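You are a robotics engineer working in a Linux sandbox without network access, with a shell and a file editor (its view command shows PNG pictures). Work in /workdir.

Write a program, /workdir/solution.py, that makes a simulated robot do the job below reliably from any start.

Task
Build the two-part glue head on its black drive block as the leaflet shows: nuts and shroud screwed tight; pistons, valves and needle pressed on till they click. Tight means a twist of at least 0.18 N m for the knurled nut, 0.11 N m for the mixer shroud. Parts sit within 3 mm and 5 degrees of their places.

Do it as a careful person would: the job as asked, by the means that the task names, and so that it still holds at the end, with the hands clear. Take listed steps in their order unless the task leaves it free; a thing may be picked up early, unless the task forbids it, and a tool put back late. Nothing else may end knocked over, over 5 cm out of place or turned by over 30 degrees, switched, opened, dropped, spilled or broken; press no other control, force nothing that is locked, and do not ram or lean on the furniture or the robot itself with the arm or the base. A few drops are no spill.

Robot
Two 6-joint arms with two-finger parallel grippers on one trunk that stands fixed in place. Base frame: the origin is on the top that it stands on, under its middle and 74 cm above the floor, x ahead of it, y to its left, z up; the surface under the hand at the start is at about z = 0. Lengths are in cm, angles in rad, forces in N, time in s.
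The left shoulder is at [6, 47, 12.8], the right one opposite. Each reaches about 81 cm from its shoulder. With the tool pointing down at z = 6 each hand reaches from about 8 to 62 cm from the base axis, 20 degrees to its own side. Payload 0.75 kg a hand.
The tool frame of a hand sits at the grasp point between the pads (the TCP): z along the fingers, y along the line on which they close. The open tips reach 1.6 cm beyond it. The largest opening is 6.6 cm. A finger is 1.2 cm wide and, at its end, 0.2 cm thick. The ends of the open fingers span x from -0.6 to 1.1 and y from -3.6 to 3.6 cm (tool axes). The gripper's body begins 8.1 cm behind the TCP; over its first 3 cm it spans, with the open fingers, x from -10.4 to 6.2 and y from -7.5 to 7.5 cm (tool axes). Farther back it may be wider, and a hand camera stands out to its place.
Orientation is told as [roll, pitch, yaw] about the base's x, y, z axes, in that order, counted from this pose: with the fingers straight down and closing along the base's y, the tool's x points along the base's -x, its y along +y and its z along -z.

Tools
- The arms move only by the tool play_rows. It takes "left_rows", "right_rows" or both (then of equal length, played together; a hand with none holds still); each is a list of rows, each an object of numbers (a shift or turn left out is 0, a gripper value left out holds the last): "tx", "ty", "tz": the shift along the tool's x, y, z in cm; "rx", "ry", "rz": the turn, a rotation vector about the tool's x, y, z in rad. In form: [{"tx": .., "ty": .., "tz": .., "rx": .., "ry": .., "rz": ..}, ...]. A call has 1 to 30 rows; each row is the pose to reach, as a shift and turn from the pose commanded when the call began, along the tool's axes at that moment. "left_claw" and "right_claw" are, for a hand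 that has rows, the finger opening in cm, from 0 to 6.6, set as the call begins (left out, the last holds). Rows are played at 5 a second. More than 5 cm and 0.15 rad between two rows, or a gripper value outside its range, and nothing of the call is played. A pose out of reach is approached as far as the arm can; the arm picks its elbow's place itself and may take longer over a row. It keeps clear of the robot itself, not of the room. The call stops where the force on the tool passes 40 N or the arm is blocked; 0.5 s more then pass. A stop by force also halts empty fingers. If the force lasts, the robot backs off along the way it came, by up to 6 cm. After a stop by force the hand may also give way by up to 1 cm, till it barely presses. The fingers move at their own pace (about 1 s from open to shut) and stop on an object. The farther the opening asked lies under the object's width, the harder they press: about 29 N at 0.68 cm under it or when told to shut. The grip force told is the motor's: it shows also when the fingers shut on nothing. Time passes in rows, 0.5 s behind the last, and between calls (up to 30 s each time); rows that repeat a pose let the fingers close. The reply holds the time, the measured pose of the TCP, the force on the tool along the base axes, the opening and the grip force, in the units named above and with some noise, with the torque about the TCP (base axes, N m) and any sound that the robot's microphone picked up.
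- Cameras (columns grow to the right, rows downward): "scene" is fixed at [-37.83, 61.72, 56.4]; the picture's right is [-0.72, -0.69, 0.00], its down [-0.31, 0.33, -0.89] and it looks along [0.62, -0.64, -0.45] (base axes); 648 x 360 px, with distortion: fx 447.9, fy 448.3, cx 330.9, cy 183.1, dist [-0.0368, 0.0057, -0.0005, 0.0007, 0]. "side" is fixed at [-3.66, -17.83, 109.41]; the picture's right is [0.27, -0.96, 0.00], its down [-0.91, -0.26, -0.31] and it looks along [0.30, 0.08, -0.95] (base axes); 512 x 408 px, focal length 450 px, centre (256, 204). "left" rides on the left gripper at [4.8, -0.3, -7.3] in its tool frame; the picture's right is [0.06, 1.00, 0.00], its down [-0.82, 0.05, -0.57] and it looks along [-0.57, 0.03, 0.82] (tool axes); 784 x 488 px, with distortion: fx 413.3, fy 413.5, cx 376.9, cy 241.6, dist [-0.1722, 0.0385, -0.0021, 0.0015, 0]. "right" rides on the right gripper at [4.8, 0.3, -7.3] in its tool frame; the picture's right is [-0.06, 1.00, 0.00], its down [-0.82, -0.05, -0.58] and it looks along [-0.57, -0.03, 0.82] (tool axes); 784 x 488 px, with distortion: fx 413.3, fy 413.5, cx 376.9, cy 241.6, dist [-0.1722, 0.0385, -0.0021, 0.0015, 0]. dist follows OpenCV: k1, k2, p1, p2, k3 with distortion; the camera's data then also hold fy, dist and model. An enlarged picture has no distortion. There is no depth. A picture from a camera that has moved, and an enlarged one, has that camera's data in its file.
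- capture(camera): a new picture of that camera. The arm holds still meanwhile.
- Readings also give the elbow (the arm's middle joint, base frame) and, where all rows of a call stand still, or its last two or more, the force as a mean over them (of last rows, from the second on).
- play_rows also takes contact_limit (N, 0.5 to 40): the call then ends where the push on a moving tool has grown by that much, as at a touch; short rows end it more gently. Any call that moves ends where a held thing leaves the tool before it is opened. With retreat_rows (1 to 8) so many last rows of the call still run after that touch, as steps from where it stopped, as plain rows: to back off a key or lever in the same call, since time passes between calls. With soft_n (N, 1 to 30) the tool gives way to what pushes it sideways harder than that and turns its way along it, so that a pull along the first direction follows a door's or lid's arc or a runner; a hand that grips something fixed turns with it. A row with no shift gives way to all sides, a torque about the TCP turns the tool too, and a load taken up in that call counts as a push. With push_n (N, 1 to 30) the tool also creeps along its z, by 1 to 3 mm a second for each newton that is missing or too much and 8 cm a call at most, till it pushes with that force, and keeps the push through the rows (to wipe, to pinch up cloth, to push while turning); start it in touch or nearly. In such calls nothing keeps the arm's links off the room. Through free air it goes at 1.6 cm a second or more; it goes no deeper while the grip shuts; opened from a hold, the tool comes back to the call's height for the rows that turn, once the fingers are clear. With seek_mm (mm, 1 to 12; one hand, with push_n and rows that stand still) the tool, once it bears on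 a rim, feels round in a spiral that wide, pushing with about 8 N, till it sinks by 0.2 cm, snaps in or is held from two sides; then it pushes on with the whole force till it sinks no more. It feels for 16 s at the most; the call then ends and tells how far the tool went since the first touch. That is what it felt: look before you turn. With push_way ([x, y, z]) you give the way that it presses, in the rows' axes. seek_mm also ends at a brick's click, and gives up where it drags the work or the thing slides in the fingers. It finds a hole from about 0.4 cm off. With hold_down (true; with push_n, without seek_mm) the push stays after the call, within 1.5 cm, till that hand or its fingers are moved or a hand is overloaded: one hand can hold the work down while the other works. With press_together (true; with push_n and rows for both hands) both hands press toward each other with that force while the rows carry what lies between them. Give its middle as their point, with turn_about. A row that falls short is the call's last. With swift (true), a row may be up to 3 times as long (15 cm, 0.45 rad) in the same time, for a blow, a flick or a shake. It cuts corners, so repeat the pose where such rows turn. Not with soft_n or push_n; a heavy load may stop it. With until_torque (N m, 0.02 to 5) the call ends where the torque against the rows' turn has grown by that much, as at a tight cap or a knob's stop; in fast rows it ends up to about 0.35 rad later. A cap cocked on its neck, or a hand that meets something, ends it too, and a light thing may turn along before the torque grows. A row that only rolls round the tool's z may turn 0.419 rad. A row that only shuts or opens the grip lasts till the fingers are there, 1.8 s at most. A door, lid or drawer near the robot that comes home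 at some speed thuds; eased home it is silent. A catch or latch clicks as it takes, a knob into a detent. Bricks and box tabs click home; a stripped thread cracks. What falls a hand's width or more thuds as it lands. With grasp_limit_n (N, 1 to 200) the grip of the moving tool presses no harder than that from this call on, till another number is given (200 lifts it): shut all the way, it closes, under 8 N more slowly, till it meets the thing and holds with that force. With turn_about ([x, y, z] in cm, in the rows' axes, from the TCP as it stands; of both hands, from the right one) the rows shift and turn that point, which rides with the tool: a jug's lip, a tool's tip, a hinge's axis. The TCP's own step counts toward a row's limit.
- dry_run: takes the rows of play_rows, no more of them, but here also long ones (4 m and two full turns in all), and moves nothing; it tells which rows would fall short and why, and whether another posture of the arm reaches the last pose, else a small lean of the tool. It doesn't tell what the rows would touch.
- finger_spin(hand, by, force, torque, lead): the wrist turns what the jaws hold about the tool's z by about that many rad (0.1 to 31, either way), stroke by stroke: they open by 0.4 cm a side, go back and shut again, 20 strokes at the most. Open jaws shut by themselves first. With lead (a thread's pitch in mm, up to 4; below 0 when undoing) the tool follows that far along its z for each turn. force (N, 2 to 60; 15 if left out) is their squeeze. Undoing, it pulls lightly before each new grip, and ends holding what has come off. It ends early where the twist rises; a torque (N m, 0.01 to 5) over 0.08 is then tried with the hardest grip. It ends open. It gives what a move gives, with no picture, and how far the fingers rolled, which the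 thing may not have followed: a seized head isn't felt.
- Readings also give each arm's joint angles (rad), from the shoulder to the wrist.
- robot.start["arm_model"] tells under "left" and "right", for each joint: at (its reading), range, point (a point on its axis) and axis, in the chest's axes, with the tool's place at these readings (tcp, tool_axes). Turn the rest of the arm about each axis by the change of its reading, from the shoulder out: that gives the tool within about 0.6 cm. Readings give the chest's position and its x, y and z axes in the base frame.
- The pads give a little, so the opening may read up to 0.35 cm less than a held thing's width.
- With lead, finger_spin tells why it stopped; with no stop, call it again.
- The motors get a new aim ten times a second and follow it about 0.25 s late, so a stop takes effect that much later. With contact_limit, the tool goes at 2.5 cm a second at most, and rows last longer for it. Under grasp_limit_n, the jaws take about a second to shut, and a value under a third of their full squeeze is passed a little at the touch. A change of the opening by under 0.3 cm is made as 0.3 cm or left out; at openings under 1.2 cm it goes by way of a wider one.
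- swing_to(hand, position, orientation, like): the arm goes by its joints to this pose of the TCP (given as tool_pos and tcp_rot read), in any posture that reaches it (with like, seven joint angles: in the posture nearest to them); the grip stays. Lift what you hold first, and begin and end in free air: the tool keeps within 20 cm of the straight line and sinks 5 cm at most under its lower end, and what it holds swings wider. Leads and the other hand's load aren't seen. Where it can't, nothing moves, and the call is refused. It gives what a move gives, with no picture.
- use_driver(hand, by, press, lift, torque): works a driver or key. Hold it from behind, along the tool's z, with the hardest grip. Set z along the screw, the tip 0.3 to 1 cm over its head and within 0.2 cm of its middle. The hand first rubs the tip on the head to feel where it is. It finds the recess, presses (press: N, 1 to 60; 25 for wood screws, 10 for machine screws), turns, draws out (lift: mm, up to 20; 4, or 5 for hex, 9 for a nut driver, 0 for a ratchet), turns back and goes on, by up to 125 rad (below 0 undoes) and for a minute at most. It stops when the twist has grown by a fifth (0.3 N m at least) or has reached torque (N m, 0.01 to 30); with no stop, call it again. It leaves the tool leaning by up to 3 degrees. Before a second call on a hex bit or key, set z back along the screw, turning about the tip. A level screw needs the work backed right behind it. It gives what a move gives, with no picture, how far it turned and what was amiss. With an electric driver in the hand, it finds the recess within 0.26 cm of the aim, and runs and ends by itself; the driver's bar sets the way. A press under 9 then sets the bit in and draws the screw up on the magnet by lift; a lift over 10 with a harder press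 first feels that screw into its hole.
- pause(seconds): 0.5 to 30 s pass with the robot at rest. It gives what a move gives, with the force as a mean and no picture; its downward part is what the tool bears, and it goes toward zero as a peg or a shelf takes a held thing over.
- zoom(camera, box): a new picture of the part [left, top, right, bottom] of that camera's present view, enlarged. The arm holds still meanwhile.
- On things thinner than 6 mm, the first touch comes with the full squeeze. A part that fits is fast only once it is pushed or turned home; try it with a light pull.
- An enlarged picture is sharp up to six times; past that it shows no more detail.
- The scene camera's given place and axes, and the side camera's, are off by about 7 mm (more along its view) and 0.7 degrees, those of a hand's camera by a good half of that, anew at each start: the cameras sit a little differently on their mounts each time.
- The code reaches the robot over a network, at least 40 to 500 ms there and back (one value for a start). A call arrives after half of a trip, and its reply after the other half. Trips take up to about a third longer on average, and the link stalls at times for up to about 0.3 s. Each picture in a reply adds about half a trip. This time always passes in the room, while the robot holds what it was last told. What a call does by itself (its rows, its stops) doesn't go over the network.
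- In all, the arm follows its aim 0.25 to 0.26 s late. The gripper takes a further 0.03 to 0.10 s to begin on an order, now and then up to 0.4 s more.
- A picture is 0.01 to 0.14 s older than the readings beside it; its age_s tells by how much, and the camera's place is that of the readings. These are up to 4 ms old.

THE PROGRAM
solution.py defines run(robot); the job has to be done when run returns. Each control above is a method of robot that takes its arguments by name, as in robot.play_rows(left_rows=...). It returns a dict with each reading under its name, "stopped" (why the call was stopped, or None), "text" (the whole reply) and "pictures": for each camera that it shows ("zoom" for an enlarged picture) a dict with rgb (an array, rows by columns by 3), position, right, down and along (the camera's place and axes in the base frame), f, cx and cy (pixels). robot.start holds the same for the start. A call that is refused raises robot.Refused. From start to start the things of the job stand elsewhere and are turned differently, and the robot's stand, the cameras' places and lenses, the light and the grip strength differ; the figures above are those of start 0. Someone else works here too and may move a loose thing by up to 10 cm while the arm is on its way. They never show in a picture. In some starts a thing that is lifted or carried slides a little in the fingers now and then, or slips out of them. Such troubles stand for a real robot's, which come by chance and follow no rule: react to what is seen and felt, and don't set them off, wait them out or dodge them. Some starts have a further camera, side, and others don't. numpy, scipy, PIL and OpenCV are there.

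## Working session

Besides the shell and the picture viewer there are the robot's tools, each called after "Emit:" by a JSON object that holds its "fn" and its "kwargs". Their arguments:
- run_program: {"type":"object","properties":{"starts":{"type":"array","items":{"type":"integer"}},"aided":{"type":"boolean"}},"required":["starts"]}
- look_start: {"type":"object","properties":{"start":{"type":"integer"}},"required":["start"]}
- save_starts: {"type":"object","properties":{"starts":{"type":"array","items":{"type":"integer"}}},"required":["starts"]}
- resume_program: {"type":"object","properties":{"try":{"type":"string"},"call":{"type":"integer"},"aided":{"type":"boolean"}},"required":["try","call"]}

Start 0 reads:
clock: 0.0
left_tool_pos: [30.83, 36.72, 26.39]
left_tcp_rot: [0.005, 0.008, -0.002]
left_contact_force: [0.4, -0.1, -0.8]
left_torque: [0.02, -0.02, 0.03]
left_opening: 6.6
left_grip_force: 0.1
left_joint angles: [0.394, -0.286, 0.0, 1.754, -0.002, 1.686, 0.391]
left_elbow: [3.5, 48.11, 43.3]
right_tool_pos: [30.07, -47.04, 32.49]
right_tcp_rot: [-0.002, 0.013, 0.002]
right_contact_force: [0.0, 1.0, -0.4]
right_torque: [0.02, 0.0, 0.03]
right_opening: 6.6
right_grip_force: 0.1
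right_joint angles: [0.0, -0.333, 0.0, 1.587, -0.003, 1.901, -0.003]
right_elbow: [1.79, -47.0, 43.1]
chest position: [-0.01, 0.01, 12.79]
chest axes: [[1.0, 0.0, 0.0], [0.0, 1.0, 0.0], [0.0, 0.0, 1.0]]
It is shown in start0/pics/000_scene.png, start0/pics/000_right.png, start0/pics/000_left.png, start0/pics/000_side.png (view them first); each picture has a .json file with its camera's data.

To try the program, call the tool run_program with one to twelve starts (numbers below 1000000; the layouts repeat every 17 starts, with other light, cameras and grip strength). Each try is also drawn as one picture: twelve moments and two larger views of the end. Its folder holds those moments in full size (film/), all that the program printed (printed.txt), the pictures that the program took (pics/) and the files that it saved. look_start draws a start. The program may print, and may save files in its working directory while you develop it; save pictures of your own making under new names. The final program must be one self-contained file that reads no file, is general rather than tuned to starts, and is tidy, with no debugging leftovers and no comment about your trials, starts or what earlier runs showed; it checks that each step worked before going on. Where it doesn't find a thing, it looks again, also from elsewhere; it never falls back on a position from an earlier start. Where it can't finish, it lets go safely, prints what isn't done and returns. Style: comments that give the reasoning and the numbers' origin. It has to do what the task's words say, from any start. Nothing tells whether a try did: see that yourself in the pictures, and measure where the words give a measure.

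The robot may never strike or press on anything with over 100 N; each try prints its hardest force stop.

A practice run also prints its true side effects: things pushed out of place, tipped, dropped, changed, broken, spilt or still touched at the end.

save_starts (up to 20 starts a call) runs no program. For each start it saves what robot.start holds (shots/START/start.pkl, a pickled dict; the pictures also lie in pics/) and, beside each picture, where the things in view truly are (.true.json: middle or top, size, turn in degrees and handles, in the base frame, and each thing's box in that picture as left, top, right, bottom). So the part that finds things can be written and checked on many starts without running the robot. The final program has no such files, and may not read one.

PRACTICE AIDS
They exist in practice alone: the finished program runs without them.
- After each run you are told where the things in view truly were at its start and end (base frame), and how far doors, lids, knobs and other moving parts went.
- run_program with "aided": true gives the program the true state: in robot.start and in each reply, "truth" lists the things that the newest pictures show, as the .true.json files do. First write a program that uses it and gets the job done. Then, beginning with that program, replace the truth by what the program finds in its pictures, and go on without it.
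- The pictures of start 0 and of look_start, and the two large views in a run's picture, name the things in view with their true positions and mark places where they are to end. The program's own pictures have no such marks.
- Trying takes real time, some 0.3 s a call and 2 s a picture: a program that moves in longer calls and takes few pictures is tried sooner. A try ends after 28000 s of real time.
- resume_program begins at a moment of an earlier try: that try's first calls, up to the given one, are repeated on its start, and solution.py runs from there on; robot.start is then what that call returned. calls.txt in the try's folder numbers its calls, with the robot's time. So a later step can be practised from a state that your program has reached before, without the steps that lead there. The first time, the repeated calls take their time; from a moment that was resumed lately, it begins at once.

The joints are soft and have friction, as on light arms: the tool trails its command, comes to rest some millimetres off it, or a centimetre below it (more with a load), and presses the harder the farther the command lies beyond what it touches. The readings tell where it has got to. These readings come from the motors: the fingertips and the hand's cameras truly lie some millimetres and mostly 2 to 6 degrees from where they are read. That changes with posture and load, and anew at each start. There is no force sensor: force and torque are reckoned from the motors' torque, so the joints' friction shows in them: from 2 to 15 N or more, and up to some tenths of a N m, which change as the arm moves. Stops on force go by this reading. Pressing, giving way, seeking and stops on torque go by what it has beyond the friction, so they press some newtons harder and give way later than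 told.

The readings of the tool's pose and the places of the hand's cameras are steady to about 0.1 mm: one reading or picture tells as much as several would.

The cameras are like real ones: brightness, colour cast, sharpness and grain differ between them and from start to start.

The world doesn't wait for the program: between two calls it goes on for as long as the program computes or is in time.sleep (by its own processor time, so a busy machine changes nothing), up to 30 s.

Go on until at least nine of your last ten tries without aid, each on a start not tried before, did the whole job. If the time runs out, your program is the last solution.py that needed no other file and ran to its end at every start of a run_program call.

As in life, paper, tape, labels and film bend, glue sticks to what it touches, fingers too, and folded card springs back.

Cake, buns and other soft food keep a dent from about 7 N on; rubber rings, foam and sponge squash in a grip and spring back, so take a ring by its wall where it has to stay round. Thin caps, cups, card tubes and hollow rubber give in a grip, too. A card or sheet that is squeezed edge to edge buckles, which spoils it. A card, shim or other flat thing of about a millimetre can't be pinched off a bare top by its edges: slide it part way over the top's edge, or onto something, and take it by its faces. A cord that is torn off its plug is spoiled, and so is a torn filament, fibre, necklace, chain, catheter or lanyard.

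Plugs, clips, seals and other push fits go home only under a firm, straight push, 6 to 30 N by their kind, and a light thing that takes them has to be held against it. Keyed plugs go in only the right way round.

```bash
cd /workdir; ls -laR . | head -50; for f in start0/pics/*.json; do echo $f; cat $f; echo; done; nproc; free -g; python3 -V; pip list 2>/dev/null
```

```text
.:
total 16
drwxr-xr-x  4 agent agent 4096 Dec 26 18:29 .
drwxr-xr-x 22 root  root  4096 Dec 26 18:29 ..
drwxr-xr-x  2 agent agent 4096 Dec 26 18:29 pics
drwxr-xr-x  3 agent agent 4096 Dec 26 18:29 start0

./pics:
total 8
drwxr-xr-x 2 agent agent 4096 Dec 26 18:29 .
drwxr-xr-x 4 agent agent 4096 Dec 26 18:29 ..

./start0:
total 12
drwxr-xr-x 3 agent agent 4096 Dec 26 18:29 .
drwxr-xr-x 4 agent agent 4096 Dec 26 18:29 ..
drwxr-xr-x 2 agent agent 4096 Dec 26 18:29 pics

./start0/pics:
total 1848
drwxr-xr-x 2 agent agent   4096 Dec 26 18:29 .
drwxr-xr-x 3 agent agent   4096 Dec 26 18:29 ..
-rw-r--r-- 1 agent agent    274 Jan  1  1970 000_left.json
-rw-r--r-- 1 agent agent 510309 Jan  1  1970 000_left.png
-rw-r--r-- 1 agent agent    276 Jan  1  1970 000_right.json
-rw-r--r-- 1 agent agent 563387 Jan  1  1970 000_right.png
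-rw-r--r-- 1 agent agent    275 Jan  1  1970 000_scene.json
-rw-r--r-- 1 agent agent 427955 Jan  1  1970 000_scene.png
-rw-r--r-- 1 agent agent    196 Jan  1  1970 000_side.json
-rw-r--r-- 1 agent agent 356659 Jan  1  1970 000_side.png
start0/pics/000_left.json
{"position": [26.18, 36.33, 33.77], "right": [-0.0567, 0.9983, 0.0066], "down": [0.8222, 0.0429, 0.5675], "along": [0.5663, 0.0376, -0.8233], "f": 413.3, "cx": 376.9, "cy": 241.6, "fy": 413.5, "dist": [-0.1722, 0.0385, -0.0021, 0.0015, 0], "model": "radial", "age_s": 0.115}
start0/pics/000_right.json
{"position": [25.39, -46.74, 39.87], "right": [0.058, 0.9983, -0.0029], "down": [0.8235, -0.0461, 0.5654], "along": [0.5644, -0.0352, -0.8248], "f": 413.3, "cx": 376.9, "cy": 241.6, "fy": 413.5, "dist": [-0.1722, 0.0385, -0.0021, 0.0015, 0], "model": "radial", "age_s": 0.119}
start0/pics/000_scene.json
{"position": [-37.83, 61.72, 56.4], "right": [-0.7223, -0.6915, 0.0], "down": [-0.3146, 0.3286, -0.8905], "along": [0.6158, -0.6433, -0.4549], "f": 447.9, "cx": 330.9, "cy": 183.1, "fy": 448.3, "dist": [-0.0368, 0.0057, -0.0005, 0.0007, 0], "model": "radial", "age_s": 0.111}
start0/pics/000_side.json
{"position": [-3.66, -17.83, 109.41], "right": [0.274, -0.9617, 0.0], "down": [-0.9148, -0.2606, -0.3085], "along": [0.2967, 0.0845, -0.9512], "f": 450.1, "cx": 256.0, "cy": 204.0, "age_s": 0.136}
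2
               total        used        free      shared  buff/cache   available
Mem:               3           0           3           0           0           3
Swap:              0           0           0
Python 3.13.15
```

View /workdir/start0/pics/000_scene.png

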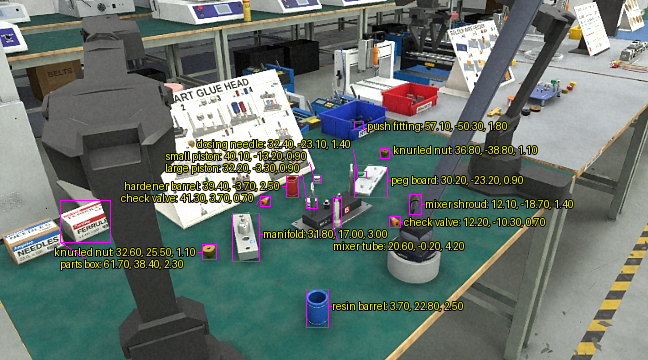

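View /workdir/start0/pics/000_right.png

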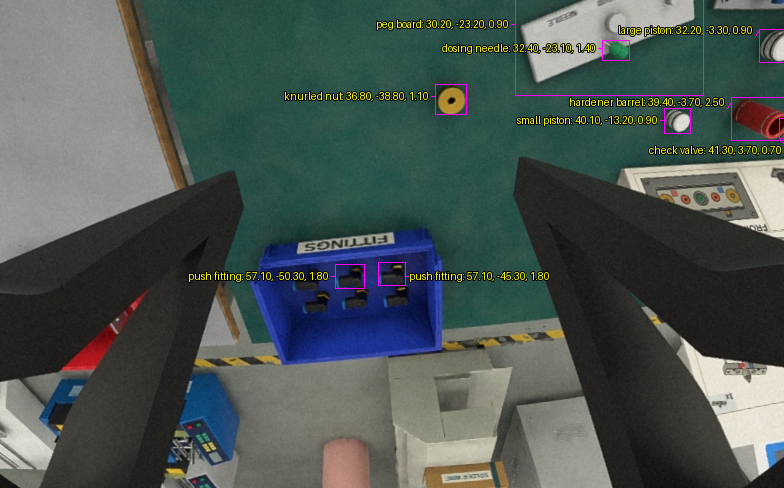

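View /workdir/start0/pics/000_left.png

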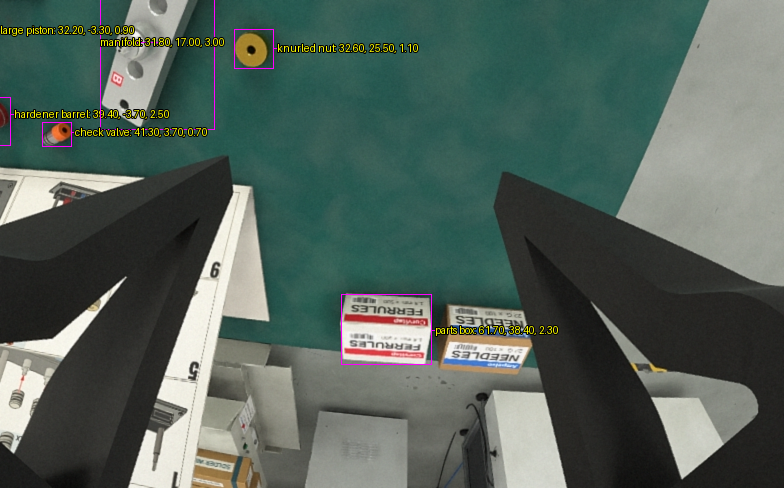

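View /workdir/start0/pics/000_side.png

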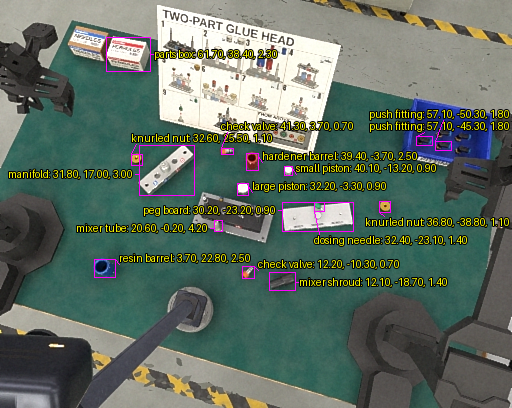

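Emit:
{"fn": "save_starts", "kwargs": {"starts": [0,1,2,3,4,5,6,7,8,9,10,11,12,13,14,15,16]}}

```text
shots/0: start.pkl, pics/000_scene.true.json, pics/000_right.true.json, pics/000_left.true.json, pics/000_side.true.json
shots/1: start.pkl, pics/000_scene.true.json, pics/000_right.true.json, pics/000_left.true.json, pics/000_side.true.json
shots/2: start.pkl, pics/000_scene.true.json, pics/000_right.true.json, pics/000_left.true.json, pics/000_side.true.json
shots/3: start.pkl, pics/000_scene.true.json, pics/000_right.true.json, pics/000_left.true.json, pics/000_side.true.json
shots/4: start.pkl, pics/000_scene.true.json, pics/000_right.true.json, pics/000_left.true.json, pics/000_side.true.json
shots/5: start.pkl, pics/000_scene.true.json, pics/000_right.true.json, pics/000_left.true.json, pics/000_side.true.json
shots/6: start.pkl, pics/000_scene.true.json, pics/000_right.true.json, pics/000_left.true.json, pics/000_side.true.json
shots/7: start.pkl, pics/000_scene.true.json, pics/000_right.true.json, pics/000_left.true.json, pics/000_side.true.json
shots/8: start.pkl, pics/000_scene.true.json, pics/000_right.true.json, pics/000_left.true.json, pics/000_side.true.json
shots/9: start.pkl, pics/000_scene.true.json, pics/000_right.true.json, pics/000_left.true.json, pics/000_side.true.json
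shots/10: start.pkl, pics/000_scene.true.json, pics/000_right.true.json, pics/000_left.true.json, pics/000_side.true.json
shots/11: start.pkl, pics/000_scene.true.json, pics/000_right.true.json, pics/000_left.true.json, pics/000_side.true.json
shots/12: start.pkl, pics/000_scene.true.json, pics/000_right.true.json, pics/000_left.true.json, pics/000_side.true.json
shots/13: start.pkl, pics/000_scene.true.json, pics/000_right.true.json, pics/000_left.true.json, pics/000_side.true.json
shots/14: start.pkl, pics/000_scene.true.json, pics/000_right.true.json, pics/000_left.true.json, pics/000_side.true.json
shots/15: start.pkl, pics/000_scene.true.json, pics/000_right.true.json, pics/000_left.true.json, pics/000_side.true.json
shots/16: start.pkl, pics/000_scene.true.json, pics/000_right.true.json, pics/000_left.true.json, pics/000_side.true.json
```

```bash
cd /workdir; cat > solution.py <<'EOF'
import numpy as np, pickle
from PIL import Image
def run(robot):
    print(robot.start.keys())
    for k,v in robot.start.items():
        if k not in ('pictures',): print(k, v)
    print([m for m in dir(robot) if not m.startswith('_')])
    boxes=[[150,0,350,160],[155,15,255,85],[245,30,345,100],[155,60,255,130],[240,85,340,160],[120,130,280,250],[230,180,390,300]]
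    for i,b in enumerate(boxes):
        r=robot.zoom(camera='side',box=b)
        print(r['text'])
        Image.fromarray(r['pictures']['zoom']['rgb']).save(f'z{i}.png')
    boxes=[[160,60,320,230],[165,70,280,150],[180,130,320,230],[220,160,430,270]]
    for i,b in enumerate(boxes):
        r=robot.zoom(camera='scene',box=b)
        Image.fromarray(r['pictures']['zoom']['rgb']).save(f'zs{i}.png')
    print(r.keys(), r['pictures']['zoom'].keys())
EOF
```

```text
(no output)
```

Emit:
{"fn": "run_program", "kwargs": {"starts": [0], "aided": true}}

```text
start 0: the program ran to its end; ended at 3 s after 11 calls; force stops 0; side effects: none; picture: runs/002_start0/film.png
truly, at the start (base frame, cm): resin barrel middle [3.7, 22.8, 2.5], turned 87.0 degrees; hardener barrel middle [39.4, -3.7, 2.5], turned 37.0 degrees; manifold middle [31.8, 17.0, 3.0], turned -30.0 degrees; mixer tube middle [20.6, -0.2, 4.2], turned 5.0 degrees; large piston middle [32.2, -3.3, 0.9], turned -14.0 degrees; small piston middle [40.1, -13.2, 0.9], turned 108.0 degrees; knurled nut middle [32.6, 25.5, 1.1], turned 178.0 degrees; check valve middle [12.2, -10.3, 0.7], turned -27.0 degrees; knurled nut middle [36.8, -38.8, 1.1], turned 77.0 degrees; check valve middle [41.3, 3.7, 0.7], turned -66.0 degrees; mixer shroud middle [12.1, -18.7, 1.4], turned -157.0 degrees; dosing needle middle [32.4, -23.1, 1.4], turned 67.0 degrees; parts box middle [61.7, 38.4, 2.3], turned -87.0 degrees; peg board middle [30.2, -23.2, 0.9], turned -69.0 degrees; push fitting middle [57.1, -45.3, 1.8], turned -94.0 degrees; push fitting middle [57.1, -50.3, 1.8], turned -89.0 degrees
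truly, at the end (base frame, cm): resin barrel middle [3.7, 22.8, 2.5], turned 87.0 degrees; hardener barrel middle [39.4, -3.7, 2.5], turned 37.0 degrees; manifold middle [31.8, 17.0, 3.0], turned -30.0 degrees; mixer tube middle [20.6, -0.2, 4.2], turned 5.0 degrees; large piston middle [32.2, -3.3, 0.9], turned -14.0 degrees; small piston middle [40.1, -13.2, 0.9], turned 108.0 degrees; knurled nut middle [32.6, 25.5, 1.1], turned 178.0 degrees; check valve middle [12.2, -10.3, 0.7], turned -27.0 degrees; knurled nut middle [36.8, -38.8, 1.1], turned 77.0 degrees; check valve middle [41.3, 3.7, 0.7], turned -66.0 degrees; mixer shroud middle [12.1, -18.7, 1.4], turned -157.0 degrees; dosing needle middle [32.4, -23.1, 1.4], turned 67.0 degrees; parts box middle [61.7, 38.4, 2.3], turned -87.0 degrees; peg board middle [30.2, -23.2, 0.9], turned -69.0 degrees; push fitting middle [57.1, -45.3, 1.8], turned -94.0 degrees; push fitting middle [57.1, -50.3, 1.8], turned -89.0 degrees
1.7, 38.4, 2.3], 'size': [9.6, 6.4, 4.6], 'yaw': -87.0, 'tilt': 0, 'foot_top_z': [0.0, 4.6]}, {'name': 'peg board', 'centre': [30.2, -23.2, 0.9], 'size': [17.0, 5.6, 1.7], 'yaw': -69.0, 'tilt': 0, 'foot_top_z': [0.0, 1.7]}, {'name': 'push fitting', 'centre': [57.1, -45.3, 1.8], 'size': [3.2, 1.6, 2.7], 'yaw': -94.0, 'tilt': 0, 'foot_top_z': [0.4, 3.1]}, {'name': 'push fitting', 'centre': [57.1, -50.3, 1.8], 'size': [3.2, 1.6, 2.7], 'yaw': -89.0, 'tilt': 0, 'foot_top_z': [0.4, 3.1]}]
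arm_model {'left': {'at': [0.39392, -0.28571, 0.0, 1.75318, -0.0014, 1.68546, 0.39078], 'range': [[-3.05433, 3.05433], [-1.81514, 1.22173], [0.0, 0.0], [0.03491, 3.10669], [-3.05433, 3.05433], [-1.8326, 2.19911], [-3.05433, 3.05433]], 'point': [[6.0, 47.0, -4.8], [6.0, 47.0, 0.0], [6.0, 47.0, 0.0], [3.47, 48.05, 30.47], [21.84, 40.42, 32.53], [31.02, 36.6, 33.56], [30.92, 36.66, 23.08]], 'axis': [[0.0, 0.0, -1.0], [0.3838, 0.9234, 0.0], [0.0, 0.0, 0.0], [0.3838, 0.9234, 0.0], [-0.9185, 0.3817, -0.1031], [0.3837, 0.9235, 0.0015], [0.01, -0.0057, 0.9999]], 'slides': [False, False, False, False, False, False, False], 'tcp': [30.83, 36.71, 13.58], 'tool_axes': [[-1.0, 0.0022, 0.0092], [0.0023, 1.0, 0.0057], [-0.0092, 0.0057, -0.9999]]}, 'right': {'at': [0.00052, -0.33318, 0.0, 1.58616, -0.00262, 1.90084, -0.00367], 'range': [[-3.05433, 3.05433], [-1.81514, 1.22173], [0.0, 0.0], [0.03491, 3.10669], [-3.05433, 3.05433], [-1.8326, 2.19911], [-3.05433, 3.05433]], 'point': [[6.0, -47.0, -4.8], [6.0, -47.0, 0.0], [6.0, -47.0, 0.0], [1.82, -47.0, 30.3], [20.82, -46.99, 36.55], [30.31, -46.99, 39.68], [30.19, -47.02, 29.2]], 'axis': [[0.0, 0.0, 1.0], [-0.0005, 1.0, 0.0], [0.0, 0.0, 0.0], [-0.0005, 1.0, 0.0], [0.9499, 0.0004, 0.3125], [0.0004, 1.0, -0.0026], [-0.0122, -0.0026, -0.9999]], 'slides': [False, False, False, False, False, False, False], 'tcp': [30.08, -47.04, 19.7], 'tool_axes': [[-0.9999, -0.0024, 0.0114], [-0.0024, 1.0, -0.0025], [-0.0114, -0.0026, -0.9999]]}}
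['Refused', 'start']
2.55 times; it has an f, cx and cy of its own
5.12 times; it has an f, cx and cy of its own
5.12 times; it has an f, cx and cy of its own
5.12 times; it has an f, cx and cy of its own
5.12 times; it has an f, cx and cy of its own
3.20 times; it has an f, cx and cy of its own
3.20 times; it has an f, cx and cy of its own
dict_keys(['stopped', 'text', '3.07 times; it has an f, cx and cy of its own', 'truth', 'pictures']) dict_keys(['position', 'right', 'down', 'along', 'f', 'cx', 'cy', 'age_s', 'rgb'])
```

```bash
cd /workdir; ls -R runs | head -80; cat runs/002_start0/calls.txt; head -c 6000 runs/002_start0/printed.txt; echo; cat shots/0/pics/000_side.true.json
```

```text
runs:
002_start0

runs/002_start0:
calls.txt
film
film.png
pics
printed.txt
solution.py
z0.png
z1.png
z2.png
z3.png
z4.png
z5.png
z6.png
zs0.png
zs1.png
zs2.png
zs3.png

runs/002_start0/film:
00_0s.png
01_0s.png
02_0s.png
03_0s.png
04_0s.png
05_0s.png
06_3s.png
07_3s.png
08_3s.png
09_3s.png
10_3s.png
11_3s.png

runs/002_start0/pics:
000_left.json
000_left.png
000_right.json
000_right.png
000_scene.json
000_scene.png
000_side.json
000_side.png
001_zoom.json
001_zoom.png
002_zoom.json
002_zoom.png
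003_zoom.json
003_zoom.png
004_zoom.json
004_zoom.png
005_zoom.json
005_zoom.png
006_zoom.json
006_zoom.png
007_zoom.json
007_zoom.png
008_zoom.json
008_zoom.png
009_zoom.json
009_zoom.png
010_zoom.json
010_zoom.png
011_zoom.json
011_zoom.png
1 0.1 s zoom
2 0.3 s zoom
3 0.6 s zoom
4 0.8 s zoom
5 1.1 s zoom
6 1.4 s zoom
7 1.6 s zoom
8 1.9 s zoom
9 2.1 s zoom
10 2.4 s zoom
11 2.7 s zoom
dict_keys(['stopped', 'text', 'clock', 'left_tool_pos', 'left_tcp_rot', 'left_contact_force', 'left_torque', 'left_opening', 'left_grip_force', 'left_joint angles', 'left_elbow', 'right_tool_pos', 'right_tcp_rot', 'right_contact_force', 'right_torque', 'right_opening', 'right_grip_force', 'right_joint angles', 'right_elbow', 'chest position', 'chest axes', 'truth', 'pictures', 'arm_model'])
stopped None
text clock: 0.0
left_tool_pos: [30.83, 36.72, 26.39]
left_tcp_rot: [0.005, 0.008, -0.002]
left_contact_force: [0.4, -0.1, -0.8]
left_torque: [0.02, -0.02, 0.03]
left_opening: 6.6
left_grip_force: 0.1
left_joint angles: [0.394, -0.286, 0.0, 1.754, -0.002, 1.686, 0.391]
left_elbow: [3.5, 48.11, 43.3]
right_tool_pos: [30.07, -47.04, 32.49]
right_tcp_rot: [-0.002, 0.013, 0.002]
right_contact_force: [0.0, 1.0, -0.4]
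right_torque: [0.02, 0.0, 0.03]
right_opening: 6.6
right_grip_force: 0.1
right_joint angles: [0.0, -0.333, 0.0, 1.587, -0.003, 1.901, -0.003]
right_elbow: [1.79, -47.0, 43.1]
chest position: [-0.01, 0.01, 12.79]
chest axes: [[1.0, 0.0, 0.0], [0.0, 1.0, 0.0], [0.0, 0.0, 1.0]]
clock 0.0
left_tool_pos [30.83, 36.72, 26.39]
left_tcp_rot [0.005, 0.008, -0.002]
left_contact_force [0.4, -0.1, -0.8]
left_torque [0.02, -0.02, 0.03]
left_opening 6.6
left_grip_force 0.1
left_joint angles [0.394, -0.286, 0.0, 1.754, -0.002, 1.686, 0.391]
left_elbow [3.5, 48.11, 43.3]
right_tool_pos [30.07, -47.04, 32.49]
right_tcp_rot [-0.002, 0.013, 0.002]
right_contact_force [0.0, 1.0, -0.4]
right_torque [0.02, 0.0, 0.03]
right_opening 6.6
right_grip_force 0.1
right_joint angles [0.0, -0.333, 0.0, 1.587, -0.003, 1.901, -0.003]
right_elbow [1.79, -47.0, 43.1]
chest position [-0.01, 0.01, 12.79]
chest axes [[1.0, 0.0, 0.0], [0.0, 1.0, 0.0], [0.0, 0.0, 1.0]]
truth [{'name': 'resin barrel', 'centre': [3.7, 22.8, 2.5], 'size': [3.6, 3.6, 5.0], 'yaw': 87.0, 'tilt': 0, 'foot_top_z': [0.0, 5.0]}, {'name': 'hardener barrel', 'centre': [39.4, -3.7, 2.5], 'size': [2.8, 2.8, 5.0], 'yaw': 37.0, 'tilt': 0, 'foot_top_z': [0.0, 5.0]}, {'name': 'manifold', 'centre': [31.8, 17.0, 3.0], 'size': [15.2, 4.0, 6.0], 'yaw': -30.0, 'tilt': 0, 'foot_top_z': [0.0, 6.0]}, {'name': 'mixer tube', 'centre': [20.6, -0.2, 4.2], 'size': [1.7, 1.7, 6.7], 'yaw': 5.0, 'tilt': 0, 'foot_top_z': [0.8, 7.5]}, {'name': 'large piston', 'centre': [32.2, -3.3, 0.9], 'size': [2.7, 2.7, 1.8], 'yaw': -14.0, 'tilt': 0, 'foot_top_z': [0.0, 1.8]}, {'name': 'small piston', 'centre': [40.1, -13.2, 0.9], 'size': [1.9, 1.9, 1.8], 'yaw': 108.0, 'tilt': 0, 'foot_top_z': [0.0, 1.8]}, {'name': 'knurled nut', 'centre': [32.6, 25.5, 1.1], 'size': [2.6, 2.6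, 2.1], 'yaw': 178.0, 'tilt': 0, 'foot_top_z': [0.0, 2.1]}, {'name': 'check valve', 'centre': [12.2, -10.3, 0.7], 'size': [1.5, 1.5, 2.9], 'yaw': -27.0, 'tilt': 88, 'foot_top_z': [-0.1, 1.6]}, {'name': 'knurled nut', 'centre': [36.8, -38.8, 1.1], 'size': [2.6, 2.6, 2.1], 'yaw': 77.0, 'tilt': 0, 'foot_top_z': [0.0, 2.1]}, {'name': 'check valve', 'centre': [41.3, 3.7, 0.7], 'size': [1.5, 1.5, 2.9], 'yaw': -66.0, 'tilt': 88, 'foot_top_z': [-0.1, 1.6]}, {'name': 'mixer shroud', 'centre': [12.1, -18.7, 1.4], 'size': [2.8, 2.8, 5.6], 'yaw': -157.0, 'tilt': 95, 'foot_top_z': [-0.7, 3.4]}, {'name': 'dosing needle', 'centre': [32.4, -23.1, 1.4], 'size': [1.2, 1.2, 2.7], 'yaw': 67.0, 'tilt': 90, 'foot_top_z': [0.8, 2.0]}, {'name': 'parts box', 'centre': [61.7, 38.4, 2.3], 'size': [9.6, 6.4, 4.6], 'yaw': -87.0, 'tilt': 0, 'foot_top_z': [0.0, 4.6]}, {'name': 'peg board', 'centre': [30.2, -23.2, 0.9], 'size': [17.0, 5.6, 1.7], 'yaw': -69.0, 'tilt': 0, 'foot_top_z': [0.0, 1.7]}, {'name': 'push fitting', 'centre': [57.1, -45.3, 1.8], 'size': [3.2, 1.6, 2.7], 'yaw': -94.0, 'tilt': 0, 'foot_top_z': [0.4, 3.1]}, {'name': 'push fitting', 'centre': [57.1, -50.3, 1.8], 'size': [3.2, 1.6, 2.7], 'yaw': -89.0, 'tilt': 0, 'foot_top_z': [0.4, 3.1]}]
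arm_model {'left': {'at': [0.39392, -0.28571, 0.0, 1.75318, -0.0014, 1.68546, 0.39078], 'range': [[-3.05433, 3.05433], [-1.81514, 1.22173], [0.0, 0.0], [0.03491, 3.10669], [-3.05433, 3.05433], [-1.8326, 2.19911], [-3.05433, 3.05433]], 'point': [[6.0, 47.0, -4.8], [6.0, 47.0, 0.0], [6.0, 47.0, 0.0], [3.47, 48.05, 30.47], [21.84, 40.42, 32.53], [31.02, 36.6, 33.56], [30.92, 36.66, 23.08]], 'axis': [[0.0, 0.0, -1.0], [0.3838, 0.9234, 0.0], [0.0, 0.0, 0.0], [0.3838, 0.9234, 0.0], [-0.9185, 0.3817, -0.1031], [0.3837, 0.9235, 0.0015], [0.01, -0.0057, 0.9999]], 'slides': [False, False, False, False, False, False, False], 'tcp': [30.83, 36.71, 13.58], 'tool_axes': [[-1.0, 0.0022, 0.0092], [0.0023, 1.0, 0.0057], [-0.0092, 0.0057, -0.9999]]}, 'right': {'at': [0.00052, -0.33318, 0.0, 1.58616, -0.00262, 1.90084, -0.00367], 'range': [[-3.05433, 3.05433], [-1.81514, 1.22173], [0.0, 0.0], [0.03491, 3.10669], [-3.05433, 3.05433], [-1.8326, 2.19911], [-3.05433, 3.05433]], 'point': [[6.0, -47.0, -4.8], [6.0, -47.0, 0.0], [6.0, -47.0, 0.0], [1.82, -47.0, 30.3], [20.82, -46.99, 36.55], [30.31, -46.99, 39.68], [30.19, -47.02, 29.2]], 'axis': [[0.0, 0.0, 1.0], [-0.0005, 1.0, 0.0], [0.0, 0.0, 0.0], [-0.0005, 1.0, 0.0], [0.9499, 0.0004, 0.3125], [0.0004, 1.0, -0.0026], [-0.0122, -0.0026, -0.9999]], 'slides': [False, False, False, False, False, False, False], 'tcp': [30.08, -47.04, 19.7], 'tool_axes': [[-0.9999, -0.0024, 0.0114], [-0.0024, 1.0, -0.0025], [-0.0114, -0.0026, -0.9999]]}}
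['Refused', 'start']
2.55 times; it has an f, cx and cy of its own
5.12 times; it has an f, cx and cy of its own
5.12 times; it has an f, cx and cy of its own
5.12 times; it has an f, cx and cy of its own
5.12 times; it has an f, cx and cy of its own
3.20 times; it has an f, cx and cy of its own
3.20 times; it has an f, cx and cy of its own
dict_keys(['stopped', 'text', '3.07 times; it has an f, cx and cy of its own', 'truth', 'pictures']) dict_keys(['position', 'right', 'down', 'along', 'f', 'cx', 'cy', 'age_s', 'rgb'])

{"time_s": 0.0, "things": [{"name": "resin barrel", "centre": [3.7, 22.8, 2.5], "size": [3.6, 3.6, 5.0], "yaw": 87.0, "tilt": 0, "foot_top_z": [0.0, 5.0], "box": [94, 259, 115, 277]}, {"name": "hardener barrel", "centre": [39.4, -3.7, 2.5], "size": [2.8, 2.8, 5.0], "yaw": 37.0, "tilt": 0, "foot_top_z": [0.0, 5.0], "box": [246, 153, 258, 170]}, {"name": "manifold", "centre": [31.8, 17.0, 3.0], "size": [15.2, 4.0, 6.0], "yaw": -30.0, "tilt": 0, "foot_top_z": [0.0, 6.0], "box": [139, 145, 194, 195]}, {"name": "mixer tube", "centre": [20.6, -0.2, 4.2], "size": [1.7, 1.7, 6.7], "yaw": 5.0, "tilt": 0, "foot_top_z": [0.8, 7.5], "box": [214, 220, 222, 231]}, {"name": "large piston", "centre": [32.2, -3.3, 0.9], "size": [2.7, 2.7, 1.8], "yaw": -14.0, "tilt": 0, "foot_top_z": [0.0, 1.8], "box": [237, 183, 248, 195]}, {"name": "small piston", "centre": [40.1, -13.2, 0.9], "size": [1.9, 1.9, 1.8], "yaw": 108.0, "tilt": 0, "foot_top_z": [0.0, 1.8], "box": [284, 166, 292, 175]}, {"name": "knurled nut", "centre": [32.6, 25.5, 1.1], "size": [2.6, 2.6, 2.1], "yaw": 178.0, "tilt": 0, "foot_top_z": [0.0, 2.1], "box": [131, 154, 142, 165]}, {"name": "check valve", "centre": [12.2, -10.3, 0.7], "size": [1.5, 1.5, 2.9], "yaw": -27.0, "tilt": 88, "foot_top_z": [-0.1, 1.6], "box":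 [242, 266, 254, 278]}, {"name": "knurled nut", "centre": [36.8, -38.8, 1.1], "size": [2.6, 2.6, 2.1], "yaw": 77.0, "tilt": 0, "foot_top_z": [0.0, 2.1], "box": [379, 201, 390, 212]}, {"name": "check valve", "centre": [41.3, 3.7, 0.7], "size": [1.5, 1.5, 2.9], "yaw": -66.0, "tilt": 88, "foot_top_z": [-0.1, 1.6], "box": [221, 148, 233, 154]}, {"name": "mixer shroud", "centre": [12.1, -18.7, 1.4], "size": [2.8, 2.8, 5.6], "yaw": -157.0, "tilt": 95, "foot_top_z": [-0.7, 3.4], "box": [269, 272, 295, 290]}, {"name": "dosing needle", "centre": [32.4, -23.1, 1.4], "size": [1.2, 1.2, 2.7], "yaw": 67.0, "tilt": 90, "foot_top_z": [0.8, 2.0], "box": [314, 202, 324, 211]}, {"name": "parts box", "centre": [61.7, 38.4, 2.3], "size": [9.6, 6.4, 4.6], "yaw": -87.0, "tilt": 0, "foot_top_z": [0.0, 4.6], "box": [106, 37, 150, 71]}, {"name": "peg board", "centre": [30.2, -23.2, 0.9], "size": [17.0, 5.6, 1.7], "yaw": -69.0, "tilt": 0, "foot_top_z": [0.0, 1.7], "box": [282, 202, 353, 231]}, {"name": "push fitting", "centre": [57.1, -45.3, 1.8], "size": [3.2, 1.6, 2.7], "yaw": -94.0, "tilt": 0, "foot_top_z": [0.4, 3.1], "box": [416, 136, 432, 145]}, {"name": "push fitting", "centre": [57.1, -50.3, 1.8], "size": [3.2, 1.6, 2.7], "yaw": -89.0, "tilt": 0, "foot_top_z": [0.4, 3.1], "box": [435, 141, 451, 150]}]}
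```

```bash
cd /workdir/runs/002_start0; python3 -c "
from PIL import Image
import glob
for f in sorted(glob.glob('z*.png')): print(f, Image.open(f).size)
"
```

```text
z0.png (512, 408)
z1.png (512, 408)
z2.png (512, 408)
z3.png (512, 408)
z4.png (512, 408)
z5.png (512, 408)
z6.png (512, 408)
zs0.png (648, 359)
zs1.png (648, 359)
zs2.png (648, 359)
zs3.png (648, 359)
```

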